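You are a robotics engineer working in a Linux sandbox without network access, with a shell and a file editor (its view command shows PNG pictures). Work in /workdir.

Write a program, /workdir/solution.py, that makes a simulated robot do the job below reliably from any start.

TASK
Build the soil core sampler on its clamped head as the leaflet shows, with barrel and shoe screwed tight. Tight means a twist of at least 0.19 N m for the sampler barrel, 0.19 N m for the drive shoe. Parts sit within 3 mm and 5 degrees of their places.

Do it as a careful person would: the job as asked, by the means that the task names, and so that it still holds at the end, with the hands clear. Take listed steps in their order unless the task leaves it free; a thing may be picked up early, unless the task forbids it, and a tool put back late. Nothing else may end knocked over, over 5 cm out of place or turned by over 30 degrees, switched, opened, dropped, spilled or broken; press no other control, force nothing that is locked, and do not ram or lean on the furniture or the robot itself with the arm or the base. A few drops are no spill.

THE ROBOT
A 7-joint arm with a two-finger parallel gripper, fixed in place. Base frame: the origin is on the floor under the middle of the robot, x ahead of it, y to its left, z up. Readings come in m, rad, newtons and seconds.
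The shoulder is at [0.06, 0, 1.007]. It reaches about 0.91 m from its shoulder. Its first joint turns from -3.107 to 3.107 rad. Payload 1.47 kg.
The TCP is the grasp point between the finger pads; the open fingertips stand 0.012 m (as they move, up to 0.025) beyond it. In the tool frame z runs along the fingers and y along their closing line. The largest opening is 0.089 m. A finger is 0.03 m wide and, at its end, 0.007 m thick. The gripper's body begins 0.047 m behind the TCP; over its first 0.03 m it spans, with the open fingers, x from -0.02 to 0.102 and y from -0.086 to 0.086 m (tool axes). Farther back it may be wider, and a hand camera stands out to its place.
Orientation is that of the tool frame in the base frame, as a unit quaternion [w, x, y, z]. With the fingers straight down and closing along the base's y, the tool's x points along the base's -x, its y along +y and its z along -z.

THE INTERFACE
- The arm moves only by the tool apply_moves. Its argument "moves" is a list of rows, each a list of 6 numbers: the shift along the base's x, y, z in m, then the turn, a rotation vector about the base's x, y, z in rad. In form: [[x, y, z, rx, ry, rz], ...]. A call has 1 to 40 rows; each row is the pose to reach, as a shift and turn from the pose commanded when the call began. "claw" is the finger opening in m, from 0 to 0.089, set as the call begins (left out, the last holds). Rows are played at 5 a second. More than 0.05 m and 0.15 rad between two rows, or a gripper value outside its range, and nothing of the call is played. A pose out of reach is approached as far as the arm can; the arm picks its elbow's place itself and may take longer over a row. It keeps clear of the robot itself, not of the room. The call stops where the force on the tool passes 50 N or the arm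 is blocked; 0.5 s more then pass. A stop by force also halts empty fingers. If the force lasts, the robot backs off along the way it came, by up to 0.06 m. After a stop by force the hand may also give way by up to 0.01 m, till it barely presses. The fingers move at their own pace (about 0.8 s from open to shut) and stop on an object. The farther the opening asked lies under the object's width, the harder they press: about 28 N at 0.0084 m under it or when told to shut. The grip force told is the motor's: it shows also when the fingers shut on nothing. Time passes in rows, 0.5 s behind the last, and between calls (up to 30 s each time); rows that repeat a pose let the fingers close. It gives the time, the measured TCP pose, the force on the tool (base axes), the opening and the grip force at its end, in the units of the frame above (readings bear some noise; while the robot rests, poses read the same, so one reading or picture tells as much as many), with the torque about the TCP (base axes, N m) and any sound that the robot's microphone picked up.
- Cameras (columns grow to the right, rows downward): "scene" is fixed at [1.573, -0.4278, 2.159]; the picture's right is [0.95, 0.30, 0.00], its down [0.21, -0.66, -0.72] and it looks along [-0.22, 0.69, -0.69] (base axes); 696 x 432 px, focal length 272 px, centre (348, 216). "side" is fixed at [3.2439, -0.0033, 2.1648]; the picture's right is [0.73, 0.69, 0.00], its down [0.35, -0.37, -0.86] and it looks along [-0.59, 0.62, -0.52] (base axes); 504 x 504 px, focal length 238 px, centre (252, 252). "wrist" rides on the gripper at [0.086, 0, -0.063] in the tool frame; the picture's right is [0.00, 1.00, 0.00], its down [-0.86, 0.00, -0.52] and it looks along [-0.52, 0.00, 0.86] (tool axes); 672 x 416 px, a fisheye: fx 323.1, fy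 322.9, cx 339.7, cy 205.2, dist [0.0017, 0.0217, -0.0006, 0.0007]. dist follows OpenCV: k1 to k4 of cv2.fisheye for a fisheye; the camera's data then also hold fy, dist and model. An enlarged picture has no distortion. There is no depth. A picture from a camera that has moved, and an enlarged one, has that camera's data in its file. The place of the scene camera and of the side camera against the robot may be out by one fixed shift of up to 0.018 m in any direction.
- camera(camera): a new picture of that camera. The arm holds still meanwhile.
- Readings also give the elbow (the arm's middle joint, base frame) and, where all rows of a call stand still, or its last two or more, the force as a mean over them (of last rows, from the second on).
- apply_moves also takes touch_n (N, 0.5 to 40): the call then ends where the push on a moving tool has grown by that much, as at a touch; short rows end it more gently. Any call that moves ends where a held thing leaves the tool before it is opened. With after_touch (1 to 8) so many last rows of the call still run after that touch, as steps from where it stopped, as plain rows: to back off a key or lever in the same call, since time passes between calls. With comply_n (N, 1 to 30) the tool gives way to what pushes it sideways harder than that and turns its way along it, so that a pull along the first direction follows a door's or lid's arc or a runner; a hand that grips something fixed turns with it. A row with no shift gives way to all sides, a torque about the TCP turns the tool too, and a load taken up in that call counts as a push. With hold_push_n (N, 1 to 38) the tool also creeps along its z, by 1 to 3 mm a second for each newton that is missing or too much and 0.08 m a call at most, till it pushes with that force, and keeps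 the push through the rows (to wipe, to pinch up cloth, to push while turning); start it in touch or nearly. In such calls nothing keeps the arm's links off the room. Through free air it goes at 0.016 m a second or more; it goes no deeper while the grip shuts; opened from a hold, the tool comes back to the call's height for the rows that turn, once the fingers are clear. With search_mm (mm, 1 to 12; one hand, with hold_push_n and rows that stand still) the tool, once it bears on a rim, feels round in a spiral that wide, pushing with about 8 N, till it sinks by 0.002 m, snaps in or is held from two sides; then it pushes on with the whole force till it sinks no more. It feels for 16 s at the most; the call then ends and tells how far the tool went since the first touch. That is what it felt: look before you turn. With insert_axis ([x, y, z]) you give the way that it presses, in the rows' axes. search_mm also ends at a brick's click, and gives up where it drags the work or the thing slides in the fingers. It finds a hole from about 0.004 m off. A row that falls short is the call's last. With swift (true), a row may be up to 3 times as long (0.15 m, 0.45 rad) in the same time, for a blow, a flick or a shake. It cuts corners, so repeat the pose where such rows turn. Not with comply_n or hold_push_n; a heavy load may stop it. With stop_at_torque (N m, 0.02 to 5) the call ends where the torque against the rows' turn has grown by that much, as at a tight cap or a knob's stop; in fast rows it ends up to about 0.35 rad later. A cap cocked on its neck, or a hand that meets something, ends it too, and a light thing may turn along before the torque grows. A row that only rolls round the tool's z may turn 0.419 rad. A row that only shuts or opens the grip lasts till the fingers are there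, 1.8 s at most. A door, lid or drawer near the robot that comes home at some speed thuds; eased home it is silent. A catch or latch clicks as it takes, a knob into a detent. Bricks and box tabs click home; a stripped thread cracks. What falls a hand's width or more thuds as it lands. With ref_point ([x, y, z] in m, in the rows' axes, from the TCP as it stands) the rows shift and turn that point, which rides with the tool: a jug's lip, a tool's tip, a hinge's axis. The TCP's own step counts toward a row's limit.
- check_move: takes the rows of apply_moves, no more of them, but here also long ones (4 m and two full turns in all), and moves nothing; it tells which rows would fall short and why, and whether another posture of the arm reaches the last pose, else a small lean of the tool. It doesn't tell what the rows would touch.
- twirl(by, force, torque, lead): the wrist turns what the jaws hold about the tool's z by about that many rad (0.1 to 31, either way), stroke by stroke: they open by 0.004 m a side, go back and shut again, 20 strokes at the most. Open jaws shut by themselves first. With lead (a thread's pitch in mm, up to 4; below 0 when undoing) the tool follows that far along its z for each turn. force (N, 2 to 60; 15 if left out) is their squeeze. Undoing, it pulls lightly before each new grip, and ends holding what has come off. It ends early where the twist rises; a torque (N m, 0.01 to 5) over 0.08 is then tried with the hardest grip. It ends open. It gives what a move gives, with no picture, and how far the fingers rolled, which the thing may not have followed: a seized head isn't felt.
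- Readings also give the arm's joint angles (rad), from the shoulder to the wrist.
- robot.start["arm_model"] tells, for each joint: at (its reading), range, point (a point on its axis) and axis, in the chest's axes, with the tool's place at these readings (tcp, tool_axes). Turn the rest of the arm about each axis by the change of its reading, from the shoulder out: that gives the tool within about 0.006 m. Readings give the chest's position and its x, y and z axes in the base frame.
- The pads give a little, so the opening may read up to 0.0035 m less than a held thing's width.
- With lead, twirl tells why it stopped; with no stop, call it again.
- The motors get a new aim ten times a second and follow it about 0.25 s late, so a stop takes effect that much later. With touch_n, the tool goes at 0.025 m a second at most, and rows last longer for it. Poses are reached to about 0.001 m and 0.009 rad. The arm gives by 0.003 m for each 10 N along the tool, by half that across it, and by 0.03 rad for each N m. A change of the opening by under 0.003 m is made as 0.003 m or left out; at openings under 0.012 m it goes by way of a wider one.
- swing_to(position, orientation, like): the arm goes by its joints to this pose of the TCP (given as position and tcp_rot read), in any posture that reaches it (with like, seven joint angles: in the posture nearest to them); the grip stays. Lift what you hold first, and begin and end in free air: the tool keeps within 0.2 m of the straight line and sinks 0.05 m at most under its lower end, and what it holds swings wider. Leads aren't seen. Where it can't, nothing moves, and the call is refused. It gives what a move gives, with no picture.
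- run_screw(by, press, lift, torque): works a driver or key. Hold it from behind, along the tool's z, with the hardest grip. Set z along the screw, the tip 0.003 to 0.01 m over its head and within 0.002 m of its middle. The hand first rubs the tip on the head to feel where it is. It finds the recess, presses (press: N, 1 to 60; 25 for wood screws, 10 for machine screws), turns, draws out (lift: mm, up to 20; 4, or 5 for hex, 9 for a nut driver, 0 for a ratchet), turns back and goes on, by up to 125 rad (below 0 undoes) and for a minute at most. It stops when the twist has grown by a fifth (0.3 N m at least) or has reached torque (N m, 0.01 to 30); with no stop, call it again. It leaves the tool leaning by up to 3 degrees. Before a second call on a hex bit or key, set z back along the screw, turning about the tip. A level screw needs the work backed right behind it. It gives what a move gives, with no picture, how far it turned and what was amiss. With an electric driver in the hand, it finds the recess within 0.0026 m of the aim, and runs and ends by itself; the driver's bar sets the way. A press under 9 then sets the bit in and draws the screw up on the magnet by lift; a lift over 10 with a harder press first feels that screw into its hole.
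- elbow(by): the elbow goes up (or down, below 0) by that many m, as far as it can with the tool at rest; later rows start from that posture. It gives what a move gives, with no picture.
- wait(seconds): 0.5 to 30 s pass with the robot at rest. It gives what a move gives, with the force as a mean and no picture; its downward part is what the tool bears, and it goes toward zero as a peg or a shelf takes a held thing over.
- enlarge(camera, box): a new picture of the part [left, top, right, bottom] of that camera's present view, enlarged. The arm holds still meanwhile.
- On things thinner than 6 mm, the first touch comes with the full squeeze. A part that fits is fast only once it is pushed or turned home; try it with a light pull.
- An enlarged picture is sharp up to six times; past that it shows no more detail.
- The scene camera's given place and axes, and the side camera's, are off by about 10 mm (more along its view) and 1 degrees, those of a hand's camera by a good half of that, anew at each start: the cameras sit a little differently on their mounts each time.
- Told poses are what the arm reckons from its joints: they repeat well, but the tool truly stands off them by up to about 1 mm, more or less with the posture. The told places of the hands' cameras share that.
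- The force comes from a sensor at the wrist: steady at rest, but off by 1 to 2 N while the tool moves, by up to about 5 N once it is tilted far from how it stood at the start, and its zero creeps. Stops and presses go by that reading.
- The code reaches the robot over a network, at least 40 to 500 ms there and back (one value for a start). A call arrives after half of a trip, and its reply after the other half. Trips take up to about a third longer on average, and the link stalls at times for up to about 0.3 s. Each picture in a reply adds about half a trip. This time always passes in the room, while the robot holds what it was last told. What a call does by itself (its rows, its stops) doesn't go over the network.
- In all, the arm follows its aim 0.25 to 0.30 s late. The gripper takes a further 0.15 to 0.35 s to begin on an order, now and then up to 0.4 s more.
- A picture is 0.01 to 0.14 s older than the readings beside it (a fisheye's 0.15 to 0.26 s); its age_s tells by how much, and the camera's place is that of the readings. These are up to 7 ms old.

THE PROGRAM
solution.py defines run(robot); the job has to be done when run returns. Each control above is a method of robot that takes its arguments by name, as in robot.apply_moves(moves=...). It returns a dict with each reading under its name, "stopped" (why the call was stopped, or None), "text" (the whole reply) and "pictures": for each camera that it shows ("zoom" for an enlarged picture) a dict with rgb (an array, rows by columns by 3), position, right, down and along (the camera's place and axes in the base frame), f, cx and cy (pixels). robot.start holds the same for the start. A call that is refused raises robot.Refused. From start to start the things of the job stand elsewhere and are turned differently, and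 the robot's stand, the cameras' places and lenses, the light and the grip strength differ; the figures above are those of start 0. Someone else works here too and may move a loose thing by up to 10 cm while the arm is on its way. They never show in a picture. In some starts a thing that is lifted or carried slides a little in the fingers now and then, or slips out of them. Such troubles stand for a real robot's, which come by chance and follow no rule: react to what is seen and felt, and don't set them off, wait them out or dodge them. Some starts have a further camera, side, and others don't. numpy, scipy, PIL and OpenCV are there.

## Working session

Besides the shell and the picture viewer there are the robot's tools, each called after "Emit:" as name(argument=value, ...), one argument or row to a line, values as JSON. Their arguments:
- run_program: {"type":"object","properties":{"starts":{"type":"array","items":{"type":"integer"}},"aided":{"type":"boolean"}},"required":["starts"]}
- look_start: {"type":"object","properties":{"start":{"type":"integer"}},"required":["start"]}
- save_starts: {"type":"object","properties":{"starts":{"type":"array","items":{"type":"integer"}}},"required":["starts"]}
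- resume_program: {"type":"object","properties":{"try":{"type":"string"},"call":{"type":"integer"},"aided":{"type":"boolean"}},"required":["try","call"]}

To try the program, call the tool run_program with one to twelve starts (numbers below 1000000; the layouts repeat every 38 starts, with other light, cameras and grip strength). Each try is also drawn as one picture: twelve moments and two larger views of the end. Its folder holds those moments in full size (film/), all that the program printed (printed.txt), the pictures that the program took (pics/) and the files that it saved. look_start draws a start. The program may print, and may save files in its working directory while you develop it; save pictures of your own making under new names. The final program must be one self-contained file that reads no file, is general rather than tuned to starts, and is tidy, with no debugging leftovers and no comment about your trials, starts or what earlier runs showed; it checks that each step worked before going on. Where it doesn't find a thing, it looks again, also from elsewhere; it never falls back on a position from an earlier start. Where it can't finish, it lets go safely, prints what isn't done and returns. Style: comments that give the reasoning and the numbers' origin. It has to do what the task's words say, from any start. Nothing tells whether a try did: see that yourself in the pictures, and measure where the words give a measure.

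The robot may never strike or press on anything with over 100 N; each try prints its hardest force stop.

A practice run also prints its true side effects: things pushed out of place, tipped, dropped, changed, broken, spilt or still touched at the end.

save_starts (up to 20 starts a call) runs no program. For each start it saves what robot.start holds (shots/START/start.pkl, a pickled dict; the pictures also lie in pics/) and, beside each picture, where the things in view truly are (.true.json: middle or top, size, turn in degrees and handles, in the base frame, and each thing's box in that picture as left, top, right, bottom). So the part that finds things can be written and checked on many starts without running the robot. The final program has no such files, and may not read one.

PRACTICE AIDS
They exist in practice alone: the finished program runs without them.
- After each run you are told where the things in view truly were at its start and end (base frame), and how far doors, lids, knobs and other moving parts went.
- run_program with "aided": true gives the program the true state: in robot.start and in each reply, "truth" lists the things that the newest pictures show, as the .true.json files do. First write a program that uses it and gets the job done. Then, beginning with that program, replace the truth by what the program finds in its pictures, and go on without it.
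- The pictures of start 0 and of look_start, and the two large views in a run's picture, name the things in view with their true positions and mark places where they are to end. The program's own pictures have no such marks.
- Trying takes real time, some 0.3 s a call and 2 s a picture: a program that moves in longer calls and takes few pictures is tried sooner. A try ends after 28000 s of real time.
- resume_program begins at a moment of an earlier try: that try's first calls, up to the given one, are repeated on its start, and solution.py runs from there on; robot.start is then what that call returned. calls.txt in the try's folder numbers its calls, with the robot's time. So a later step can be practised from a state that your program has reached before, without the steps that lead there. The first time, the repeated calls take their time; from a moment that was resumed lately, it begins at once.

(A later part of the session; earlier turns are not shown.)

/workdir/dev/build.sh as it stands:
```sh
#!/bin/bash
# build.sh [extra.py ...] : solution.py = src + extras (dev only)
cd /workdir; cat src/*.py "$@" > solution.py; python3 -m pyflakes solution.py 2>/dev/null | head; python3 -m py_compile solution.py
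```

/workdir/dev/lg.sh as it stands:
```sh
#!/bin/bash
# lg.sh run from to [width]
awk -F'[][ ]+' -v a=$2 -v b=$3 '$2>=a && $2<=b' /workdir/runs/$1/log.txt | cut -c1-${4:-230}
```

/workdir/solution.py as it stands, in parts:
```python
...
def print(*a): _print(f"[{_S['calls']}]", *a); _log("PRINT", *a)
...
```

```bash
cd /workdir && dev/build.sh && md5sum solution.py; F='grep -v travel<survey'; for a in "024_start115 394 462" "024_start112 348 396" "024_start113 268 284"; do echo "=== $a"; dev/lg.sh $a 215 | grep -v "travel<survey" | grep -v "settle<" | grep -v "<survey" | grep -v "spot" | awk '!/fit pic/ || c[$4 $5]++<2'; done
```

```text
69c3dfb49ff2666640805fed9405114d  solution.py
=== 024_start115 394 462
[394  642.1] swing travel<travel_to<reach_for {} p [0.6415, 0.1512, 0.9773] F [0.1, -0.1, -0.1] T [-0.01, 0.02, 0.02] w 0.062 q [0.216, 0.192, 0.035, 1.899, 0.023, 0.693, -0.017]
[395  644.1] swing travel<travel_to<reach_for {} p [0.6915, 0.0958, 0.9035] F [-0.1, -0.3, -0.4] T [0.03, -0.04, 0.02] w 0.062 q [0.124, 0.496, 0.026, 1.607, 0.005, 0.859, 0.021]
[396  645.6] swing travel<travel_to<reach_for {} p [0.7413, 0.0378, 0.8283] F [-0.2, -0.4, -1.1] T [0.03, -0.04, 0.0] w 0.062 q [0.065, 0.901, -0.017, 1.101, 0.016, 1.136, 0.049]
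[397  645.6] fit pic129 locate<fit_on_table<fit_either_way drive shoe sup 0.92 [0.7426 0.0382 0.76  ] [0.001 0.002 1.   ] moved [ 0.3 -0.4  0.9] n 276 true-err [0.6 0.2 1. ] tilt 0
[397  645.6] fit pic129 locate<fit_on_table<fit_either_way drive shoe sup 0.15 [0.7415 0.0383 0.759 ] [ 0.001 -0.002 -1.   ] moved [-0.  -0.3 -0. ] n 344 true-err [-0.5  0.3 -0. ] tilt 0
[398  647.7] apply move_in<pick<bring {'n': 1, 'd': [0.3, 0.3, -11.6, -3.0, 3.7, -0.0]} p [0.7423, 0.0377, 0.8158] F [-0.3, -0.2, -0.8] T [0.01, -0.05, 0.0] w 0.062
[399  651.2] apply move_in<pick<bring {'n': 10, 'd': [-0.7, 0.3, -47.1, -0.2, -3.4, -1.0], 'touch_n': 4.0} p [0.7419, 0.0379, 0.7695] F [-0.3, -0.2, -0.7] T [0.01, -0.05, 0.01] w 0.062
[400  651.2] fit pic130 locate<fit_on_table<fit_either_way drive shoe sup 0.94 [0.7423 0.038  0.7592] [0.006 0.    1.   ] moved [-0.3 -0.2  0.1] n 241 true-err [0.3 0.  0.2] tilt 0
[400  651.2] fit pic130 locate<fit_on_table<fit_either_way drive shoe sup 0.18 [0.7412 0.0381 0.759 ] [-0.003 -0.002 -1.   ] moved [ 0.2 -0.2  0. ] n 332 true-err [-0.8  0.1  0. ] tilt 0
[401  653.2] apply claw<pick<bring {'n': 2, 'd': [0.0, 0.0, 0.0, 0.0, 0.0, 0.0], 'claw': 0.03779999999999999} p [0.7422, 0.0374, 0.7698] F [-0.1, -0.3, -0.2] T [-0.03, -0.05, 0.02] w 0.0468
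[402  654.5] apply pick<bring<advance {'n': 3, 'd': [0.0, 0.0, 18.0, 0.0, 0.0, 0.0]} p [0.7418, 0.0379, 0.7876] F [-0.3, -0.2, -2.8] T [0.01, -0.04, 0.0] w 0.0468
[403  654.5] fit pic131 look_in_hand<pick<bring drive shoe sup 0.90 [0.7421 0.0381 0.7773] [0.006 0.004 1.   ] moved [0.1 0.1 0.1] n 196 true-err [0.1 1.1 0.3] tilt 0
[403  654.5] look_in_hand slant -0.0 mid [-0.6 -0.1 10.7] cpu 0.1
[404  657.4] apply glide<travel<travel_to {'n': 15, 'd': [-112.4, 95.5, 50.0, 4.4, -3.6, 158.2]} p [0.688, 0.0835, 0.79] F [-0.4, -0.1, -0.9] T [0.0, -0.06, 0.0] w 0.038 stopped in row 7: the held thing left the too
[404  657.4] PRINT drive shoe: it has left the fingers
[405  659.0] apply back_out<make_safe<run {'n': 5, 'd': [-0.4, 0.5, 60.0, 0.0, 0.0, 0.0]} p [0.688, 0.0835, 0.8505] F [-0.5, -0.1, -1.0] T [0.0, -0.08, 0.0] w 0.038
[411  665.4] fit pic133 locate<fit_on_table<fit_either_way drive shoe sup 0.80 [0.7115 0.0842 0.7593] [-0.001 -0.001  1.   ] moved [-0.1  0.3  0.3] n 265 true-err [ 0.5 -0.8  0.3] tilt 0
[411  665.4] fit pic133 locate<fit_on_table<fit_either_way drive shoe sup 0.23 [0.7011 0.093  0.7586] [ 0.008 -0.004 -1.   ] moved [-0.1 -0.5 -0.4] n 380 true-err [-9.9  8.  -0.4] tilt 0
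[417  673.3] survey {'shoe': [0.712, 0.084, 0.759]} cpu 1.1
[417  673.3] PRINT   true [155.0, -110.0, 19.0] tilt 0 found ('Pose', False, [0.5, -0.8, 0.3], 0)
[418  676.2] swing travel<travel_to<reach_for {} p [0.556, 0.1948, 0.9716] F [-0.2, -0.3, -0.7] T [0.02, -0.03, 0.01] w 0.0884 q [0.367, 0.208, 0.009, 1.77, -0.002, 1.164, -0.148]
[419  676.2] fit pic136 locate<look_on_head<review core catcher sup 0.99 [0.5561 0.1947 0.8634] [-0.006 -0.005  1.   ] moved [-0.4 -0.3 -1.1] n 183 true-err [1.1 0.7 0.4] tilt 0
[419  676.2] direct drive shoe cost 1.1 slant 0.0 mid [0.  0.  9.6] q [ 0.13  0.87  0.    1.33  0.    0.94 -0.13] cpu 0.1
[420  678.5] apply claw<pick<bring {'n': 2, 'd': [0.0, 0.0, 0.0, 0.0, 0.0, 0.0], 'claw': 0.061799999999999994} p [0.5561, 0.1947, 0.9716] F [-0.2, -0.3, -0.8] T [0.02, -0.03, 0.01] w 0.0616
[421  680.4] swing travel<travel_to<reach_for {} p [0.6336, 0.1404, 0.9014] F [-0.3, -0.2, -0.9] T [0.01, -0.04, 0.0] w 0.0616 q [0.23, 0.461, 0.009, 1.614, 0.0, 1.066, -0.155]
[422  681.8] swing travel<travel_to<reach_for {} p [0.7109, 0.0842, 0.8286] F [-0.3, -0.1, -0.9] T [0.0, -0.04, 0.01] w 0.0616 q [0.127, 0.784, 0.0, 1.304, 0.003, 1.052, -0.14]
[423  681.8] fit pic137 locate<fit_on_table<fit_either_way drive shoe sup 0.94 [0.7121 0.085  0.7603] [-0.     0.002  1.   ] moved [0.6 0.  1.2] n 276 true-err [1.1 0.  1.3] tilt 0
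[423  681.8] fit pic137 locate<fit_on_table<fit_either_way drive shoe sup 0.13 [0.7109 0.0848 0.7589] [ 0.002  0.002 -1.   ] moved [ 0.2 -0.3 -0.1] n 344 true-err [-0.1 -0.2 -0.1] tilt 0
[424  684.0] apply move_in<pick<bring {'n': 1, 'd': [0.2, 0.8, -12.1, -6.9, 1.7, -0.0]} p [0.7118, 0.0854, 0.8177] F [-0.1, -0.3, -0.7] T [0.02, -0.01, 0.02] w 0.0616
[425  686.7] apply move_in<pick<bring {'n': 10, 'd': [-0.7, -0.5, -49.2, 4.1, -3.2, -0.6], 'touch_n': 4.0} p [0.711, 0.0845, 0.7677] F [-0.2, -0.2, -0.7] T [0.01, -0.02, 0.01] w 0.0616
[426  686.7] fit pic138 locate<fit_on_table<fit_either_way drive shoe sup 0.93 [0.7113 0.085  0.7592] [0.006 0.002 1.   ] moved [ 0.1 -0.   0.1] n 241 true-err [ 0.3 -0.   0.2] tilt 0
[426  686.7] fit pic138 locate<fit_on_table<fit_either_way drive shoe sup 0.17 [0.7103 0.0848 0.759 ] [-0.    -0.002 -1.   ] moved [-0.2 -0.3  0. ] n 332 true-err [-0.7 -0.2  0. ] tilt 0
[428  689.6] apply claw<pick<bring {'n': 2, 'd': [0.0, 0.0, 0.0, 0.0, 0.0, 0.0], 'claw': 0.03779999999999999} p [0.7114, 0.0848, 0.7691] F [0.1, -0.3, -0.4] T [0.06, 0.01, 0.01] w 0.0468
[429  690.9] apply pick<bring<advance {'n': 3, 'd': [0.0, 0.0, 18.0, 0.0, 0.0, 0.0]} p [0.7103, 0.0846, 0.786] F [-0.2, -0.3, -3.1] T [0.03, -0.02, 0.0] w 0.0468
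[430  690.9] fit pic139 look_in_hand<pick<bring drive shoe sup 0.90 [0.7111 0.0845 0.7759] [0.005 0.005 1.   ] moved [ 0.4  0.2 -0. ] n 196 true-err [ 0.1  0.5 -0.1] tilt 0
[430  690.9] look_in_hand slant -0.4 mid [-0.3 -0.1 10.1] cpu 0.1
[431  693.9] apply glide<travel<travel_to {'n': 13, 'd': [-77.7, 56.6, 77.9, 2.5, -2.8, 133.2]} p [0.6438, 0.1332, 0.8147] F [0.0, -0.3, -0.9] T [0.02, 0.01, 0.0] w 0.0376 stopped in row 9: the held thing left the t
[431  693.9] PRINT drive shoe: it has left the fingers
[432  695.8] apply back_out<make_safe<run {'n': 6, 'd': [-0.1, 0.1, 60.0, 0.0, 0.0, 0.0]} p [0.6435, 0.133, 0.8754] F [-0.1, -0.1, -1.0] T [0.0, 0.0, 0.0] w 0.0376
[438  701.8] fit pic141 locate<fit_on_table<fit_either_way drive shoe sup 0.80 [0.6565 0.126  0.7593] [-0.003  0.002  1.   ] moved [ 0.2 -0.2  0.3] n 285 true-err [ 0.5 -1.   0.3] tilt 0
[438  701.8] fit pic141 locate<fit_on_table<fit_either_way drive shoe sup 0.24 [0.6482 0.1328 0.7587] [ 0.007 -0.007 -1.   ] moved [-0.1 -0.6 -0.3] n 375 true-err [-7.8  5.8 -0.3] tilt 0
[444  709.9] survey {'shoe': [0.657, 0.126, 0.759]} cpu 1.1
[444  709.9] PRINT   true [100.0, -68.0, 19.0] tilt 0 found ('Pose', False, [0.5, -1.0, 0.3], 0)
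[445  712.9] swing travel<travel_to<reach_for {} p [0.5561, 0.1951, 0.9708] F [0.2, -0.2, -1.0] T [0.02, 0.03, 0.0] w 0.0888 q [0.367, 0.208, 0.009, 1.773, -0.003, 1.161, -0.145]
[446  712.9] fit pic144 locate<look_on_head<review core catcher sup 0.99 [0.556  0.1947 0.8633] [-0.005 -0.004  1.   ] moved [-0.4 -0.2 -1.3] n 183 true-err [1.  0.7 0.3] tilt 0
[446  712.9] direct drive shoe cost 1.2 slant 0.0 mid [0.  0.  9.6] q [ 0.21  0.71 -0.    1.62 -0.    0.81  0.21] cpu 0.1
[447  715.0] apply claw<pick<bring {'n': 2, 'd': [0.0, 0.0, 0.0, 0.0, 0.0, 0.0], 'claw': 0.061799999999999994} p [0.5561, 0.195, 0.9707] F [0.3, -0.3, -1.0] T [0.03, 0.04, 0.0] w 0.0616
[448  716.2] swing travel<travel_to<reach_for {} p [0.6059, 0.1614, 0.9001] F [0.3, -0.2, -0.8] T [0.01, 0.04, 0.02] w 0.0616 q [0.283, 0.393, 0.007, 1.721, -0.005, 1.03, 0.028]
[449  717.5] swing travel<travel_to<reach_for {} p [0.6566, 0.1257, 0.8285] F [0.1, -0.1, -0.9] T [0.0, 0.01, 0.01] w 0.0616 q [0.215, 0.616, -0.005, 1.59, -0.003, 0.937, 0.213]
[450  717.5] fit pic145 locate<fit_on_table<fit_either_way drive shoe sup 0.92 [0.6565 0.1275 0.7591] [0.001 0.002 1.   ] moved [-0.1 -0.1  0.1] n 274 true-err [0.5 0.5 0.1] tilt 0
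[450  717.5] fit pic145 locate<fit_on_table<fit_either_way drive shoe sup 0.13 [0.6557 0.1275 0.759 ] [ 0.001 -0.002 -1.   ] moved [-0.1 -0.1 -0.1] n 346 true-err [-0.3  0.5 -0. ] tilt 0
[451  718.8] apply move_in<pick<bring {'n': 1, 'd': [-0.9, 1.5, -11.9, 3.2, 1.5, -0.0]} p [0.656, 0.1278, 0.8179] F [0.3, -0.1, -1.1] T [0.0, 0.05, 0.0] w 0.0616
[452  721.5] apply move_in<pick<bring {'n': 10, 'd': [-0.3, -0.7, -49.3, -6.1, 3.5, -2.5], 'touch_n': 4.0} p [0.6548, 0.127, 0.7678] F [0.1, -0.2, -1.0] T [0.01, 0.02, 0.02] w 0.0616
[453  721.5] fit pic146 locate<fit_on_table<fit_either_way drive shoe sup 0.90 [0.6563 0.1274 0.7592] [ 0.006 -0.     1.   ] moved [-0.2 -0.   0.1] n 241 true-err [0.3 0.4 0.2] tilt 0
[453  721.5] fit pic146 locate<fit_on_table<fit_either_way drive shoe sup 0.17 [0.655  0.1278 0.7591] [-0.005 -0.001 -1.   ] moved [ 0.1 -0.5  0. ] n 329 true-err [-1.   0.8  0.1] tilt 0
[455  724.5] apply claw<pick<bring {'n': 2, 'd': [0.0, 0.0, 0.0, 0.0, 0.0, 0.0], 'claw': 0.03779999999999999} p [0.6556, 0.1272, 0.7681] F [0.8, -0.1, -1.1] T [0.0, 0.02, 0.04] w 0.0468
[456  725.8] apply pick<bring<advance {'n': 3, 'd': [0.0, 0.0, 18.0, 0.0, 0.0, 0.0]} p [0.6562, 0.1271, 0.7878] F [0.0, -0.3, -1.0] T [0.03, 0.02, 0.01] w 0.0468
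[457  725.8] fit pic147 look_in_hand<pick<bring drive shoe sup 0.03 [0.657  0.1272 0.7808] [-0.004  0.006  1.   ] moved [-0.5  0.   0.3] n 193 true-err [-6.   0.2 21.8] tilt 0
[457  725.8] fit pic147 locate<look_in_hand<pick drive shoe sup 0.41 [0.6652 0.1268 0.763 ] [0.054 0.006 0.999] moved [-0.4 -0.3 -0.5] n 252 true-err [ 2.2 -0.2  4. ] tilt 0
[457  725.8] fit pic147 locate<look_in_hand<pick drive shoe sup 0.44 [0.6643 0.1269 0.7616] [0.034 0.006 0.999] moved [-0.3 -0.2  0. ] n 257 true-err [ 1.3 -0.1  2.6] tilt 0
[458  728.3] apply set_down_here<pick<bring {'n': 10, 'd': [-0.0, -0.0, -49.5, 0.0, 0.0, 0.0], 'touch_n': 4.0} p [0.6576, 0.1275, 0.7926] F [-1.6, -0.7, 4.5] T [-0.02, 0.04, -0.01] w 0.0368 stopped in row 1: the hel
[459  729.8] apply let_go<set_down_here<pick {'n': 1, 'd': [0.0, 0.0, 0.7, 0.0, 0.0, 0.0]} p [0.6569, 0.1276, 0.79] F [-0.2, -0.3, 0.4] T [0.03, 0.02, 0.01] w 0.0396 stopped in row 1: the held thing left the tool; t
[460  731.5] apply claw<let_go<set_down_here {'n': 2, 'd': [0.0, 0.0, 0.0, 0.0, 0.0, 0.0], 'claw': 0.061799999999999994} p [0.6566, 0.1275, 0.7891] F [0.3, -0.1, -1.0] T [0.01, 0.05, 0.0] w 0.0616
[461  733.4] apply back_out<let_go<set_down_here {'n': 6, 'd': [0.0, 0.5, 60.0, 0.0, 0.0, 0.0]} p [0.6564, 0.1274, 0.8494] F [0.0, -0.1, -1.4] T [0.01, 0.0, 0.0] w 0.0616
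[461  733.4] PRINT drive shoe: it can't be made out in the fingers
[462  735.3] apply back_out<make_safe<run {'n': 6, 'd': [0.0, 0.5, 60.0, 0.0, 0.0, 0.0]} p [0.6566, 0.1283, 0.9097] F [0.1, -0.3, -1.1] T [0.02, 0.02, 0.01] w 0.0616
=== 024_start112 348 396
[348  642.8] apply claw<pick<bring {'n': 2, 'd': [0.0, 0.0, 0.0, 0.0, 0.0, 0.0], 'claw': 0.0441} p [0.6594, 0.2819, 1.0516] F [0.1, 0.2, 0.1] T [0.02, 0.03, -0.02] w 0.0437
[349  644.0] swing travel<travel_to<reach_for {} p [0.6516, 0.3594, 0.9762] F [0.0, 0.5, 0.4] T [-0.01, 0.05, -0.04] w 0.0437 q [0.492, 0.414, 0.061, 1.682, -0.033, 0.511, 0.007]
[350  645.3] swing travel<travel_to<reach_for {} p [0.6437, 0.436, 0.9027] F [0.2, 0.1, 0.2] T [0.03, 0.03, 0.0] w 0.0437 q [0.639, 0.628, 0.002, 1.56, 0.047, 0.426, -0.07]
[351  646.6] swing travel<travel_to<reach_for {} p [0.635, 0.5135, 0.8278] F [-0.6, 0.2, -0.2] T [0.01, -0.06, -0.06] w 0.0437 q [0.7, 0.899, 0.035, 1.318, 0.014, 0.405, -0.082]
[352  646.6] fit pic125 locate<fit_on_table<fit_either_way core catcher sup 0.97 [0.6609 0.5373 0.7479] [-0.001  0.     1.   ] moved [-0.1 -0.3  0.2] n 156 true-err [-1.1 -0.7 -0.1] tilt 0
[352  646.6] fit pic125 locate<fit_on_table<fit_either_way core catcher sup 0.53 [0.6611 0.5373 0.7486] [-0.008 -0.    -1.   ] moved [0.1 0.5 0.8] n 117 true-err [-0.9 -0.7  0.6] tilt 0
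[353  648.4] apply move_in<pick<bring {'n': 1, 'd': [5.3, 2.8, -10.3, 2.3, -0.8, 0.0]} p [0.6408, 0.5156, 0.8171] F [0.2, -0.3, -0.2] T [0.08, 0.01, 0.02] w 0.0437
[354  651.4] apply move_in<pick<bring {'n': 10, 'd': [16.6, 17.6, -41.2, 1.6, -1.1, 1.4], 'touch_n': 4.0} p [0.6572, 0.5333, 0.7764] F [0.2, -0.1, 0.1] T [0.04, 0.04, 0.0] w 0.0437
[355  651.4] fit pic126 locate<fit_on_table<fit_either_way core catcher sup 0.88 [0.6605 0.5373 0.7477] [-0.004 -0.     1.   ] moved [-0.4  0.1 -0.1] n 179 true-err [-1.5 -0.7 -0.3] tilt 0
[355  651.4] fit pic126 locate<fit_on_table<fit_either_way core catcher sup 0.53 [0.6588 0.5362 0.7487] [ 0.003  0.004 -1.   ] moved [ 0.3 -0.3  0.9] n 133 true-err [-3.2 -1.8  0.7] tilt 0
[357  654.7] apply claw<pick<bring {'n': 2, 'd': [0.0, 0.0, 0.0, 0.0, 0.0, 0.0], 'claw': 0.0201} p [0.6572, 0.5321, 0.7753] F [0.3, 0.2, 0.2] T [0.01, 0.03, 0.0] w 0.03
[358  656.1] apply pick<bring<advance {'n': 3, 'd': [0.0, 0.0, 18.0, 0.0, 0.0, 0.0]} p [0.657, 0.5321, 0.7933] F [0.2, -0.1, 0.0] T [0.04, 0.01, 0.0] w 0.03
[359  656.1] fit pic127 look_in_hand<pick<bring core catcher sup 0.84 [0.6605 0.5371 0.7655] [ 0.004 -0.003  1.   ] moved [ 0.  -0.   0.3] n 168 true-err [-1.5  0.1 -0.5] tilt 0
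[359  656.1] look_in_hand slant -30.2 mid [-8.3  0.1 27.3] cpu 0.1
[359  656.1] PRINT core catcher: there is no room to set it down
[359  656.1] direct core catcher cost 1.1 slant 0.0 mid [ 0.   0.  26.3] q [ 0.68  0.45 -0.    2.04 -0.    0.65  0.15] cpu 0.1
[359  656.1] two_step core catcher cost 1.4 slant -30.2 mid [-8.3  0.1 27.3] to [0.4648 0.3254 0.7478] [0. 0. 1.] cpu 0.1
[360  658.1] swing glide<travel<travel_to {} p [0.6483, 0.5242, 0.793] F [0.3, -0.1, 0.1] T [0.06, 0.05, 0.01] w 0.03 q [0.695, 1.031, 0.044, 1.187, 0.014, 0.398, -0.087]
[361  659.5] swing glide<travel<travel_to {} p [0.6166, 0.4885, 0.7932] F [0.2, 0.1, -0.2] T [0.02, 0.01, -0.01] w 0.03 q [0.648, 0.86, 0.084, 1.504, -0.023, 0.257, -0.054]
[362  660.8] swing glide<travel<travel_to {} p [0.5836, 0.4527, 0.7929] F [0.4, 0.3, -0.2] T [0.0, 0.05, -0.01] w 0.03 q [0.614, 0.723, 0.101, 1.768, -0.014, 0.127, -0.061]
[363  662.1] swing glide<travel<travel_to {} p [0.551, 0.4183, 0.7934] F [0.3, -0.2, -0.1] T [0.05, 0.05, 0.02] w 0.03 q [0.576, 0.606, 0.127, 1.986, -0.012, 0.028, -0.077]
[364  663.2] swing glide<travel<travel_to {} p [0.5429, 0.4096, 0.7934] F [-0.1, 0.0, 0.0] T [0.04, -0.01, -0.03] w 0.03 q [0.565, 0.579, 0.134, 2.035, -0.01, 0.005, -0.08]
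[365  664.6] swing glide<travel<travel_to {} p [0.5096, 0.3742, 0.7935] F [0.3, 0.2, 0.0] T [0.01, 0.04, -0.01] w 0.03 q [0.49, 0.475, 0.19, 2.232, -0.014, -0.08, -0.106]
[366  665.8] swing glide<travel<travel_to {} p [0.4773, 0.3384, 0.7934] F [0.2, 0.1, 0.0] T [0.02, 0.03, -0.01] w 0.03 q [0.435, 0.377, 0.223, 2.414, -0.03, -0.164, -0.122]
[367  667.0] swing glide<travel<travel_to {} p [0.4596, 0.3204, 0.8092] F [-0.2, -0.1, -0.3] T [0.06, -0.02, -0.02] w 0.03 q [0.347, 0.278, 0.297, 2.508, -0.049, -0.152, -0.12]
[368  667.0] fit pic128 look_in_hand<put_down<make_safe core catcher sup 0.92 [0.4634 0.325  0.7816] [ 0. -0.  1.] moved [0. 0. 0.] n 168 true-err [-1.6 -0.  -0.4] tilt 0
[368  667.0] look_in_hand slant -30.2 mid [-8.3  0.1 27.3] cpu 0.1
[369  668.7] apply put_down<make_safe<run {'n': 2, 'd': [1.4, 0.5, -13.8, -0.5, -0.1, 0.0]} p [0.4624, 0.3211, 0.7957] F [0.1, 0.0, 0.1] T [0.03, 0.03, -0.01] w 0.03
[370  674.1] apply put_down<make_safe<run {'n': 35, 'd': [-0.0, -0.0, -35.0, 0.0, 0.0, 0.0], 'touch_n': 2.5} p [0.4619, 0.3214, 0.7752] F [0.3, 0.2, 0.3] T [0.0, 0.06, -0.01] w 0.03 stopped in row 23: the force on t
[371  675.8] apply claw<let_go<put_down {'n': 2, 'd': [0.0, 0.0, 0.0, 0.0, 0.0, 0.0], 'claw': 0.0441} p [0.4619, 0.3214, 0.7752] F [0.1, 0.2, 0.1] T [0.0, 0.01, -0.02] w 0.0437
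[372  677.6] apply back_out<let_go<put_down {'n': 5, 'd': [-21.3, -21.5, 51.8, 0.0, 0.0, 0.0]} p [0.4395, 0.3003, 0.8276] F [0.1, 0.4, 0.2] T [-0.01, 0.03, -0.02] w 0.0437
[383  692.1] survey {'shoe': [0.639, 0.119, 0.759], 'catcher': [0.466, 0.326, 0.748]} cpu 0.7
[383  692.1] PRINT   true [-158.0, 61.0, 8.0] tilt 0 found ('Pose', False, [-1.3, -0.1, -0.4], 0)
[384  694.5] swing travel<travel_to<reach_for {} p [0.6252, 0.2648, 0.9625] F [0.2, 0.0, 0.2] T [0.04, 0.03, -0.02] w 0.0889 q [0.414, 0.545, 0.035, 1.309, -0.021, 1.285, -0.073]
[384  694.5] direct core catcher cost 1.1 slant 0.0 mid [ 0.   0.  26.3] q [0.68 0.46 0.   2.04 0.   0.65 0.15] cpu 0.1
[385  697.4] apply claw<pick<bring {'n': 2, 'd': [0.0, 0.0, 0.0, 0.0, 0.0, 0.0], 'claw': 0.0441} p [0.625, 0.2658, 0.9625] F [0.2, 0.2, 0.1] T [0.01, 0.03, -0.01] w 0.0445
[386  699.1] swing travel<travel_to<reach_for {} p [0.5453, 0.2957, 0.898] F [0.3, -0.2, 0.1] T [0.06, 0.04, -0.02] w 0.0445 q [0.536, 0.387, 0.014, 1.737, -0.009, 1.014, 0.031]
[387  701.2] swing travel<travel_to<reach_for {} p [0.4664, 0.3256, 0.8341] F [0.2, 0.0, 0.2] T [0.03, 0.03, -0.01] w 0.0445 q [0.623, 0.339, 0.056, 2.009, -0.024, 0.794, 0.169]
[388  701.2] fit pic132 locate<fit_on_table<fit_either_way core catcher sup 0.93 [0.4658 0.3265 0.7479] [-0.001 -0.001  1.   ] moved [ 0.1 -0.3  0.1] n 194 true-err [-1.2  0.5 -0.1] tilt 0
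[388  701.2] fit pic132 locate<fit_on_table<fit_either_way core catcher sup 0.56 [0.4632 0.325  0.7481] [-0.001  0.004 -1.   ] moved [-0.1 -0.1  0.4] n 119 true-err [-3.8 -1.   0.1] tilt 0
[389  702.8] apply move_in<pick<bring {'n': 1, 'd': [-0.1, 0.4, -11.7, 0.8, -3.0, -0.0]} p [0.4665, 0.3261, 0.8231] F [0.3, 0.0, 0.2] T [0.04, 0.05, -0.01] w 0.0445
[390  706.5] apply move_in<pick<bring {'n': 10, 'd': [-0.1, -0.1, -48.7, 1.2, -3.2, -0.0], 'touch_n': 4.0} p [0.466, 0.326, 0.7743] F [0.3, 0.3, 0.0] T [-0.01, 0.05, -0.02] w 0.0445
[391  706.5] fit pic133 locate<fit_on_table<fit_either_way core catcher sup 0.95 [0.4657 0.3262 0.7481] [-0.002 -0.001  1.   ] moved [-0.  -0.3  0.3] n 190 true-err [-1.3  0.2  0.1] tilt 0
[391  706.5] fit pic133 locate<fit_on_table<fit_either_way core catcher sup 0.29 [0.4652 0.3235 0.7478] [ 0.005 -0.002 -1.   ] moved [ 0.3  0.2 -0. ] n 110 true-err [-1.8 -2.5 -0.2] tilt 0
[392  708.6] apply claw<pick<bring {'n': 2, 'd': [0.0, 0.0, 0.0, 0.0, 0.0, 0.0], 'claw': 0.0201} p [0.4659, 0.3265, 0.7739] F [0.1, 0.0, 0.1] T [0.04, 0.02, -0.01] w 0.03
[393  710.1] apply pick<bring<advance {'n': 3, 'd': [0.0, 0.0, 18.0, 0.0, 0.0, 0.0]} p [0.4654, 0.3263, 0.7912] F [0.0, 0.1, -0.2] T [0.01, 0.0, -0.02] w 0.03
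[394  710.1] fit pic134 look_in_hand<pick<bring core catcher sup 0.84 [0.4648 0.3267 0.7666] [-0.003  0.     1.   ] moved [-0.1 -0.1  0.8] n 167 true-err [-1.2 -0.3  0.6] tilt 0
[394  710.1] look_in_hand slant -0.2 mid [ 0.   0.1 25. ] cpu 0.1
[395  712.8] apply glide<travel<travel_to {'n': 12, 'd': [87.8, -32.2, 76.0, -0.2, 0.4, -143.6]} p [0.5351, 0.2997, 0.8093] F [0.3, 0.1, 0.0] T [0.03, 0.04, -0.01] w 0.0205 stopped in row 7: the held thing left the 
[395  712.8] PRINT core catcher: it has left the fingers
[396  714.6] apply back_out<make_safe<run {'n': 5, 'd': [-0.2, 0.2, 60.0, 0.0, 0.0, 0.0]} p [0.5347, 0.2993, 0.8694] F [0.2, -0.3, -0.2] T [0.07, 0.04, -0.01] w 0.0205
=== 024_start113 268 284
[269  435.6] survey {'catcher': [0.544, 0.135, 0.748], 'barrel': [0.7, 0.269, 0.764], 'shoe': [0.634, 0.165, 0.759]} cpu 9.7
[270  437.9] swing travel<travel_to<reach_for {} p [0.5209, 0.2989, 0.9618] F [0.2, 0.0, 0.5] T [-0.02, 0.02, -0.01] w 0.0887 q [0.578, 0.269, -0.003, 1.716, 0.003, 1.157, 0.051]
[271  437.9] fit pic118 locate<look_on_head<review core liner sup 0.92 [0.5209 0.3007 0.823 ] [-0.002 -0.     1.   ] moved [ 0.   0.1 -0.1] n 250 true-err [ 0.9 -0.3  1. ] tilt 0
[271  437.9] direct sampler barrel cost 2.9 slant -90.0 mid [-2.   0.  11.7] q [ 0.4   1.04 -0.    1.01 -0.    1.09  1.24] cpu 3.0
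[272  443.9] apply claw<pick<bring {'n': 2, 'd': [0.0, 0.0, 0.0, 0.0, 0.0, 0.0], 'claw': 0.061700000000000005} p [0.521, 0.3001, 0.9616] F [-0.1, -0.2, 0.0] T [0.04, -0.01, -0.01] w 0.0619
[273  445.6] swing travel<travel_to<reach_for {} p [0.6109, 0.2842, 0.8987] F [0.2, 0.1, 0.4] T [-0.01, 0.02, 0.0] w 0.0619 q [0.48, 0.567, -0.007, 1.457, 0.005, 1.117, 0.628]
[274  447.3] swing travel<travel_to<reach_for {} p [0.7012, 0.2676, 0.8346] F [0.0, 0.0, 0.2] T [0.01, -0.01, -0.01] w 0.0619 q [0.398, 0.969, -0.003, 0.962, 0.005, 1.211, 1.234]
[275  447.3] fit pic119 locate<fit_on_table<fit_either_way sampler barrel sup 0.88 [0.6996 0.2696 0.7641] [ 0.669 -0.743  0.002] moved [-0.1 -0.5  0.3] n 470 true-err [0.6 0.6 0.1] tilt 90
[275  447.3] fit pic119 locate<fit_on_table<fit_either_way sampler barrel sup 0.33 [0.6982 0.2707 0.7638] [-0.665  0.747 -0.006] moved [ 0.  -0.2 -0.1] n 401 true-err [-0.8  1.7 -0.2] tilt 90
[276  449.4] apply move_in<pick<bring {'n': 1, 'd': [-0.9, 0.5, -11.2, -2.2, -2.0, 2.0]} p [0.7002, 0.2694, 0.8244] F [0.2, 0.0, 0.2] T [0.0, 0.02, -0.02] w 0.0619
[277  452.3] apply move_in<pick<bring {'n': 10, 'd': [0.2, -1.4, -49.0, 5.3, 1.3, 0.6], 'touch_n': 4.0} p [0.6998, 0.2672, 0.7754] F [-0.2, 0.0, 0.2] T [0.0, -0.03, -0.02] w 0.0619
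[278  452.3] fit pic120 locate<fit_on_table<fit_either_way sampler barrel sup 0.89 [0.6998 0.2692 0.7638] [ 0.669 -0.744  0.002] moved [ 0.2  0.3 -0.1] n 476 true-err [ 0.8  0.2 -0.2] tilt 90
[278  452.3] fit pic120 locate<fit_on_table<fit_either_way sampler barrel sup 0.38 [0.6984 0.2713 0.7639] [-0.665  0.747 -0.005] moved [0.3 0.1 0. ] n 395 true-err [-0.6  2.3 -0.1] tilt 90
[281  457.1] apply claw<pick<bring {'n': 2, 'd': [0.0, 0.0, 0.0, 0.0, 0.0, 0.0], 'claw': 0.037700000000000004} p [0.7001, 0.2681, 0.7761] F [-0.1, -0.2, 0.5] T [0.03, 0.05, 0.0] w 0.0467
[282  458.6] apply pick<bring<advance {'n': 3, 'd': [0.0, 0.0, 18.0, 0.0, 0.0, 0.0]} p [0.7003, 0.2682, 0.7942] F [0.1, 0.1, -1.9] T [-0.02, 0.01, -0.01] w 0.0467
[283  458.6] fit pic121 look_in_hand<pick<bring sampler barrel sup 0.87 [0.6996 0.2693 0.7815] [ 0.668 -0.744  0.002] moved [ 0.3 -0.1 -0.4] n 407 true-err [0.6 0.3 0.5] tilt 90
[283  458.6] look_in_hand slant -89.9 mid [-1.7 -0.1 12.4] cpu 0.1
[283  458.6] PRINT sampler barrel: there is no room to set it down
[283  458.6] direct sampler barrel cost 1.9 slant -70.0 mid [-1.9  0.  12.3] q [0.75 0.64 0.02 1.7  0.26 1.07 0.61] cpu 0.5
[283  458.6] direct sampler barrel cost 1.8 slant -70.0 mid [-1.9  0.  12.3] q [0.82 0.71 0.01 1.58 0.1  1.2  0.24] cpu 0.1
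[283  458.6] direct sampler barrel cost 1.8 slant -70.0 mid [-1.9  0.  12.3] q [ 0.89  0.72 -0.    1.56 -0.05  1.22 -0.13] cpu 0.1
[283  458.6] direct sampler barrel cost 1.9 slant -70.0 mid [-1.9  0.  12.3] q [ 0.96  0.66 -0.01  1.66 -0.21  1.12 -0.5 ] cpu 0.1
[283  458.6] direct sampler barrel cost 1.9 slant -70.0 mid [-1.9  0.  12.3] q [ 1.01  0.57 -0.02  1.83 -0.37  0.93 -0.85] cpu 0.2
[283  458.6] direct sampler barrel cost 2.0 slant -70.0 mid [-1.9  0.  12.3] q [ 1.01  0.47 -0.03  2.03 -0.54  0.69 -1.21] cpu 0.1
[283  458.6] direct sampler barrel cost 2.1 slant -70.0 mid [-1.9  0.  12.3] q [ 0.97  0.4  -0.05  2.19 -0.67  0.42 -1.62] cpu 1.2
[283  458.6] direct sampler barrel cost 2.2 slant -70.0 mid [-1.9  0.  12.3] q [ 0.93  0.37 -0.09  2.31 -0.54  0.15 -2.29] cpu 1.1
[283  458.6] direct sampler barrel cost 2.4 slant -70.0 mid [-1.9  0.  12.3] q [0.8  0.37 0.08 2.34 0.31 0.09 2.67] cpu 0.6
[283  458.6] direct sampler barrel cost 2.1 slant -70.0 mid [-1.9  0.  12.3] q [0.78 0.39 0.06 2.23 0.69 0.34 1.77] cpu 0.4
[283  458.6] direct sampler barrel cost 2.4 slant -70.0 mid [-1.9  0.  12.3] q [0.73 0.45 0.04 2.08 0.59 0.61 1.33] cpu 0.6
[283  458.6] direct sampler barrel cost 2.8 slant -90.0 mid [-2.   0.  11.7] q [0.86 0.47 0.   2.01 0.   0.66 1.39] cpu 1.4
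[283  458.6] two_step sampler barrel cost 1.9 slant -89.9 mid [-1.7 -0.1 12.4] to [0.4008 0.4006 0.7639] [0.866 0.5   0.   ] cpu 6.6
[284  469.7] apply glide<travel<travel_to {'n': 14, 'd': [-94.6, 43.3, 90.2, -1.0, 1.1, 436.0]} p [0.6051, 0.312, 0.8843] F [0.1, 0.2, -2.5] T [-0.02, -0.02, 0.0] w 0.0467
```

Emit:
run_program(
  starts=[120,121,122,123,124,125,126,127,128,129,130,131],
)

```text
start 120: the program ran to its end; ended at 643 s after 267 calls; force stops 0; side effects: none; picture: runs/025_start120/film.png
truly, at the start (base frame, m): ejector piston middle [0.431, 0.316, 0.752], turned -17.0 degrees; core liner middle [0.48, 0.392, 0.78], turned -27.0 degrees; core catcher middle [0.503, 0.194, 0.748], turned 119.0 degrees; sampler barrel middle [0.699, 0.134, 0.763], turned -113.0 degrees; drive shoe middle [0.626, 0.194, 0.759], turned -136.0 degrees; idler middle [0.799, 0.05, 0.751], turned -37.0 degrees
truly, at the end (base frame, m): core liner middle [0.555, 0.265, 0.822], turned -42.0 degrees; core catcher middle [0.555, 0.266, 0.863], turned 119.0 degrees; sampler barrel middle [0.555, 0.265, 0.822], turned -145.0 degrees; drive shoe middle [0.555, 0.265, 0.871], turned -100.0 degrees
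ejector piston: in place
core liner: in place
sampler barrel: in place
core catcher: in place
drive shoe: in place

start 121: the program ran to its end; ended at 576 s after 285 calls; force stops 0; side effects: none; picture: runs/025_start121/film.png
truly, at the start (base frame, m): ejector piston middle [0.489, 0.464, 0.752], turned 44.0 degrees; core liner middle [0.448, 0.426, 0.78], turned -2.0 degrees; core catcher middle [0.339, 0.427, 0.748], turned 120.0 degrees; sampler barrel middle [0.65, 0.245, 0.763], turned 41.0 degrees; drive shoe middle [0.622, 0.432, 0.759], turned -155.0 degrees
truly, at the end (base frame, m): core liner middle [0.555, 0.336, 0.822], turned -18.0 degrees; core catcher middle [0.555, 0.336, 0.863], turned 83.0 degrees; sampler barrel middle [0.555, 0.336, 0.822], turned -56.0 degrees; drive shoe middle [0.555, 0.336, 0.871], turned -152.0 degrees
ejector piston: in place
core liner: in place
sampler barrel: in place
core catcher: in place
drive shoe: it has left the fingers
drive shoe: in place

start 122: the program ran to its end; ended at 573 s after 262 calls; force stops 0; side effects: none; picture: runs/025_start122/film.png
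truly, at the start (base frame, m): ejector piston middle [0.504, 0.152, 0.752], turned -168.0 degrees; core liner middle [0.272, 0.32, 0.78], turned -10.0 degrees; core catcher middle [0.316, 0.276, 0.748], turned -112.0 degrees; sampler barrel middle [0.487, 0.419, 0.763], turned 40.0 degrees; drive shoe middle [0.603, 0.186, 0.759], turned -108.0 degrees
truly, at the end (base frame, m): core liner middle [0.485, 0.265, 0.822], turned -44.0 degrees; core catcher middle [0.485, 0.265, 0.863], turned -127.0 degrees; sampler barrel middle [0.484, 0.265, 0.822], turned 118.0 degrees; drive shoe middle [0.484, 0.265, 0.871], turned -86.0 degrees
ejector piston: in place
core liner: in place
sampler barrel: in place
core catcher: in place
drive shoe: in place

start 123: the program ran to its end; ended at 589 s after 309 calls; force stops 0; side effects: none; picture: runs/025_start123/film.png
truly, at the start (base frame, m): ejector piston middle [0.532, 0.119, 0.752], turned -142.0 degrees; core liner middle [0.599, 0.145, 0.78], turned -13.0 degrees; core catcher middle [0.523, 0.227, 0.748], turned 110.0 degrees; sampler barrel middle [0.696, 0.111, 0.763], turned -95.0 degrees; drive shoe middle [0.667, 0.313, 0.759], turned 132.0 degrees
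truly, at the end (base frame, m): core liner middle [0.591, 0.23, 0.822], turned 2.0 degrees; core catcher middle [0.591, 0.23, 0.863], turned 141.0 degrees; sampler barrel middle [0.59, 0.23, 0.822], turned -165.0 degrees; drive shoe middle [0.59, 0.23, 0.871], turned 136.0 degrees
ejector piston: in place
core liner: in place
sampler barrel: in place
core catcher: there is no room to set it down
core catcher: in place
drive shoe: in place

start 124: the program ran to its end; ended at 769 s after 384 calls; force stops 0; side effects: corer barrel on the floor; corer catcher on the floor; picture: runs/025_start124/film.png
truly, at the start (base frame, m): ejector piston middle [0.572, 0.315, 0.752], turned 88.0 degrees; core liner middle [0.628, 0.469, 0.78], turned 146.0 degrees; core catcher middle [0.523, 0.358, 0.748], turned 160.0 degrees; sampler barrel middle [0.655, 0.255, 0.763], turned 62.0 degrees; drive shoe middle [0.519, 0.5, 0.759], turned -38.0 degrees
truly, at the end (base frame, m): core liner middle [0.555, 0.407, 0.822], turned 146.0 degrees; sampler barrel middle [-0.105, 0.359, 0.024], turned -101.0 degrees; drive shoe middle [0.519, 0.5, 0.759], turned -38.0 degrees
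ejector piston: in place
core liner: in place
sampler barrel: it has left the fingers
sampler barrel: it has left the fingers
sampler barrel: it is nowhere to be seen
sampler barrel: it is nowhere to be seen
sampler barrel: it is nowhere to be seen
sampler barrel: it is nowhere to be seen
Not done: sampler barrel, core catcher, drive shoe

start 125: the program ran to its end; ended at 582 s after 269 calls; force stops 0; side effects: none; picture: runs/025_start125/film.png
truly, at the start (base frame, m): ejector piston middle [0.425, 0.188, 0.752], turned -123.0 degrees; core liner middle [0.313, 0.301, 0.78], turned 48.0 degrees; core catcher middle [0.551, 0.324, 0.748], turned -94.0 degrees; sampler barrel middle [0.528, 0.187, 0.763], turned 74.0 degrees; drive shoe middle [0.431, 0.365, 0.759], turned -30.0 degrees
truly, at the end (base frame, m): core catcher middle [0.485, 0.265, 0.863], turned -109.0 degrees; sampler barrel middle [0.484, 0.265, 0.822], turned -73.0 degrees; drive shoe middle [0.484, 0.265, 0.871], turned -111.0 degrees
ejector piston: in place
core liner: in place
sampler barrel: in place
core catcher: in place
drive shoe: in place

start 126: the program ran to its end; ended at 562 s after 271 calls; force stops 0; side effects: none; picture: runs/025_start126/film.png
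truly, at the start (base frame, m): ejector piston middle [0.529, 0.381, 0.752], turned 172.0 degrees; core liner middle [0.643, 0.342, 0.78], turned 44.0 degrees; core catcher middle [0.473, 0.283, 0.748], turned -136.0 degrees; sampler barrel middle [0.569, 0.217, 0.763], turned -80.0 degrees; drive shoe middle [0.71, 0.283, 0.759], turned -30.0 degrees
truly, at the end (base frame, m): core catcher middle [0.591, 0.301, 0.863], turned -136.0 degrees; sampler barrel middle [0.59, 0.301, 0.822], turned -146.0 degrees; drive shoe middle [0.59, 0.301, 0.871], turned -26.0 degrees
ejector piston: in place
core liner: in place
sampler barrel: in place
core catcher: in place
drive shoe: in place

start 127: the program ran to its end; ended at 695 s after 307 calls; force stops 0; side effects: none; picture: runs/025_start127/film.png
truly, at the start (base frame, m): ejector piston middle [0.66, 0.293, 0.752], turned 15.0 degrees; core liner middle [0.505, 0.396, 0.78], turned -75.0 degrees; core catcher middle [0.519, 0.205, 0.748], turned 158.0 degrees; sampler barrel middle [0.64, 0.176, 0.763], turned 35.0 degrees; drive shoe middle [0.754, 0.125, 0.759], turned -96.0 degrees
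truly, at the end (base frame, m): core catcher middle [0.556, 0.265, 0.863], turned -142.0 degrees; sampler barrel middle [0.555, 0.265, 0.822], turned -151.0 degrees; drive shoe middle [0.555, 0.265, 0.871], turned -64.0 degrees
ejector piston: in place
core liner: in place
sampler barrel: in place
core catcher: in place
drive shoe: it isn't where it was
drive shoe: in place

start 128: the program ran to its end; ended at 795 s after 380 calls; force stops 0; side effects: none; picture: runs/025_start128/film.png
truly, at the start (base frame, m): ejector piston middle [0.546, 0.33, 0.752], turned -129.0 degrees; core liner middle [0.637, 0.284, 0.78], turned -21.0 degrees; core catcher middle [0.688, 0.113, 0.748], turned -104.0 degrees; sampler barrel middle [0.614, 0.064, 0.763], turned -128.0 degrees; drive shoe middle [0.694, 0.215, 0.759], turned -59.0 degrees
truly, at the end (base frame, m): core liner middle [0.59, 0.159, 0.822], turned -21.0 degrees; core catcher middle [0.59, 0.159, 0.863], turned -96.0 degrees; sampler barrel middle [0.59, 0.159, 0.822], turned -159.0 degrees; drive shoe middle [0.59, 0.159, 0.871], turned -81.0 degrees; leaflet middle [0.798, 0.35, 0.873], turned -49.0 degrees
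ejector piston: in place
core liner: in place
sampler barrel: in place
core catcher: in place
drive shoe: it isn't where it was
drive shoe: it has left the fingers
drive shoe: it has left the fingers
drive shoe: in place

start 129: the program ran to its end; ended at 554 s after 291 calls; force stops 0; side effects: none; picture: runs/025_start129/film.png
truly, at the start (base frame, m): ejector piston middle [0.444, 0.266, 0.752], turned -145.0 degrees; core liner middle [0.363, 0.306, 0.78], turned -164.0 degrees; core catcher middle [0.493, 0.395, 0.748], turned -27.0 degrees; sampler barrel middle [0.691, 0.287, 0.763], turned 100.0 degrees; drive shoe middle [0.779, 0.234, 0.759], turned -121.0 degrees
truly, at the end (base frame, m): core catcher middle [0.52, 0.301, 0.863], turned -41.0 degrees; sampler barrel middle [0.52, 0.301, 0.822], turned -56.0 degrees; drive shoe middle [0.52, 0.301, 0.871], turned -99.0 degrees
ejector piston: in place
core liner: in place
sampler barrel: in place
core catcher: in place
drive shoe: it has left the fingers
drive shoe: in place

start 130: the program ran to its end; ended at 526 s after 274 calls; force stops 0; side effects: none; picture: runs/025_start130/film.png
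truly, at the start (base frame, m): ejector piston middle [0.52, 0.302, 0.752], turned -99.0 degrees; core liner middle [0.597, 0.369, 0.78], turned -110.0 degrees; core catcher middle [0.632, 0.275, 0.748], turned -28.0 degrees; sampler barrel middle [0.776, 0.09, 0.763], turned 111.0 degrees; drive shoe middle [0.573, 0.126, 0.759], turned 106.0 degrees
truly, at the end (base frame, m): core liner middle [0.59, 0.23, 0.822], turned -125.0 degrees; core catcher middle [0.591, 0.23, 0.863], turned -27.0 degrees; sampler barrel middle [0.59, 0.23, 0.822], turned -150.0 degrees; drive shoe middle [0.59, 0.23, 0.871], turned 109.0 degrees
ejector piston: in place
core liner: in place
sampler barrel: in place
core catcher: in place
drive shoe: in place

start 131: the program ran to its end; ended at 602 s after 263 calls; force stops 0; side effects: none; picture: runs/025_start131/film.png
truly, at the start (base frame, m): ejector piston middle [0.61, 0.441, 0.752], turned -141.0 degrees; core liner middle [0.49, 0.263, 0.78], turned -67.0 degrees; core catcher middle [0.684, 0.265, 0.748], turned -162.0 degrees; sampler barrel middle [0.494, 0.384, 0.763], turned -127.0 degrees; drive shoe middle [0.674, 0.367, 0.759], turned 132.0 degrees
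truly, at the end (base frame, m): core liner middle [0.555, 0.336, 0.822], turned -68.0 degrees; core catcher middle [0.555, 0.336, 0.863], turned -148.0 degrees; sampler barrel middle [0.555, 0.336, 0.822], turned 119.0 degrees; drive shoe middle [0.555, 0.336, 0.871], turned 129.0 degrees
ejector piston: in place
core liner: in place
sampler barrel: in place
core catcher: in place
drive shoe: in place
```

```bash
cd /workdir && md5sum solution.py && sed -n 112,200p runs/025_start124/calls.txt | paste -sd' ' | fold -w 200; ls runs/025_start124/film; python3 - <<'EOF'
import glob, json
d = "/workdir/runs/025_start124"
kind = {int(l.split()[0]): l.split() for l in open(d + "/calls.txt") if l[0].isdigit()}
files = sorted(glob.glob(d + "/pics/*_zoom.png")); ns = [n for n in sorted(kind) if kind[n][-1] == "enlarge"]
for n, f in zip(ns, files):
    if 112 < n < 200:
        c = json.load(open(f[:-3] + "json")); print(n, kind[n][1], f[-12:], c["position"], c["along"], c["f"])
EOF
```

```text
69c3dfb49ff2666640805fed9405114d  solution.py
112 157.2 s apply_moves 113 159.1 s apply_moves 114 159.4 s enlarge 115 161.0 s swing_to 116 163.0 s swing_to 117 165.9 s apply_moves 118 166.1 s enlarge 119 171.8 s swing_to 120 173.0 s swing_to 121 
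174.2 s swing_to 122 174.4 s enlarge 123 176.7 s swing_to 124 178.0 s swing_to 125 178.2 s enlarge 126 182.7 s apply_moves 127 184.8 s swing_to 128 186.3 s swing_to 129 186.5 s enlarge 130 188.8 s app
ly_moves 131 191.5 s apply_moves 132 191.7 s enlarge 133 193.3 s apply_moves 134 195.1 s apply_moves 135 196.4 s apply_moves 136 196.7 s enlarge 137 199.6 s apply_moves 138 201.1 s apply_moves 139 203
.5 s swing_to 140 204.8 s swing_to 141 206.3 s swing_to 142 208.0 s apply_moves 143 208.2 s enlarge 144 213.1 s enlarge 145 216.8 s swing_to 146 218.0 s swing_to 147 219.2 s swing_to 148 219.4 s enlar
ge 149 220.9 s swing_to 150 223.0 s swing_to 151 223.2 s enlarge 152 226.1 s swing_to 153 226.4 s enlarge 154 231.4 s apply_moves 155 232.8 s swing_to 156 234.3 s swing_to 157 235.6 s swing_to 158 235
.8 s enlarge 159 237.6 s apply_moves 160 240.4 s apply_moves 161 240.6 s enlarge 162 242.3 s apply_moves 163 243.2 s apply_moves 164 244.2 s apply_moves 165 245.2 s apply_moves 166 246.1 s apply_moves
 167 247.7 s apply_moves 168 249.1 s apply_moves 169 249.3 s enlarge 170 252.2 s apply_moves 171 253.9 s apply_moves 172 256.0 s swing_to 173 258.1 s swing_to 174 259.5 s swing_to 175 262.3 s apply_mo
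ves 176 262.5 s enlarge 177 265.7 s swing_to 178 267.6 s swing_to 179 268.8 s swing_to 180 269.0 s enlarge 181 274.4 s swing_to 182 275.9 s swing_to 183 276.1 s enlarge 184 279.4 s swing_to 185 279.6 
s enlarge 186 283.2 s swing_to 187 284.4 s swing_to 188 284.6 s enlarge 189 289.3 s swing_to 190 291.2 s swing_to 191 292.5 s swing_to 192 292.7 s enlarge 193 295.0 s enlarge 194 297.1 s swing_to 195 
298.3 s swing_to 196 298.5 s enlarge 197 303.3 s enlarge 198 304.3 s enlarge 199 307.0 s swing_to 200 308.3 s swing_to
00_0s.png
01_21s.png
02_58s.png
03_88s.png
04_113s.png
05_163s.png
06_205s.png
07_289s.png
08_398s.png
09_509s.png
10_717s.png
11_769s.png
114 159.4 137_zoom.png [0.5999, 0.4493, 0.9889] [-0.2634, -0.251, -0.9315] 1097.1
118 166.1 142_zoom.png [0.3913, 0.5014, 1.1503] [0.0016, -0.0011, -1.0] 376.9
122 174.4 147_zoom.png [0.617, 0.2271, 1.1503] [-0.0017, -0.001, -1.0] 376.9
125 178.2 150_zoom.png [0.6186, 0.4554, 1.1504] [-0.0006, 0.0015, -1.0] 376.9
129 186.5 155_zoom.png [0.7076, 0.3522, 0.8818] [-0.3047, -0.5759, -0.7586] 917.7
132 191.7 158_zoom.png [0.7034, 0.342, 0.8228] [-0.3054, -0.5765, -0.758] 569.3
136 196.7 163_zoom.png [0.7025, 0.3417, 0.8406] [-0.3058, -0.5763, -0.7579] 523.3
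143 208.2 171_zoom.png [0.3922, 0.5006, 1.1505] [-0.002, 0.0036, -1.0] 376.9
144 213.1 172_zoom.png [0.3922, 0.5006, 1.1505] [-0.002, 0.0037, -1.0] 1573.3
148 219.4 177_zoom.png [0.6169, 0.2268, 1.15] [-0.0005, -0.0002, -1.0] 376.9
151 223.2 180_zoom.png [0.6183, 0.4555, 1.1501] [0.0017, 0.0009, -1.0] 376.9
153 226.4 182_zoom.png [0.6307, 0.45, 1.0246] [-0.4492, -0.2607, -0.8546] 1360.0
158 235.8 188_zoom.png [0.6101, 0.4157, 0.8811] [-0.1743, -0.6303, -0.7565] 917.7
161 240.6 191_zoom.png [0.6074, 0.4066, 0.8227] [-0.1743, -0.6303, -0.7565] 569.5
169 249.3 200_zoom.png [0.6067, 0.4059, 0.8404] [-0.1801, -0.6286, -0.7567] 523.3
176 262.5 208_zoom.png [0.3912, 0.5015, 1.1498] [-0.0008, -0.0, -1.0] 376.9
180 269.0 212_zoom.png [0.6162, 0.2271, 1.1497] [-0.0005, -0.0001, -1.0] 376.9
183 276.1 216_zoom.png [0.618, 0.456, 1.1492] [0.0004, 0.0001, -1.0] 376.9
185 279.6 218_zoom.png [0.6176, 0.4569, 1.1503] [0.0004, 0.0005, -1.0] 376.9
188 284.6 221_zoom.png [0.6166, 0.2267, 1.1508] [0.0005, 0.0038, -1.0] 376.9
192 292.7 226_zoom.png [0.3922, 0.501, 1.1502] [-0.0014, 0.0002, -1.0] 376.9
193 295.0 227_zoom.png [0.393, 0.5001, 1.1505] [-0.0016, 0.0008, -1.0] 1832.0
196 298.5 230_zoom.png [0.2309, 0.4917, 1.1497] [-0.0014, -0.0008, -1.0] 376.9
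197 303.3 231_zoom.png [0.2313, 0.4918, 1.1498] [-0.0021, -0.001, -1.0] 1511.6
198 304.3 232_zoom.png [0.2313, 0.4918, 1.1498] [-0.0021, -0.001, -1.0] 1501.1
```

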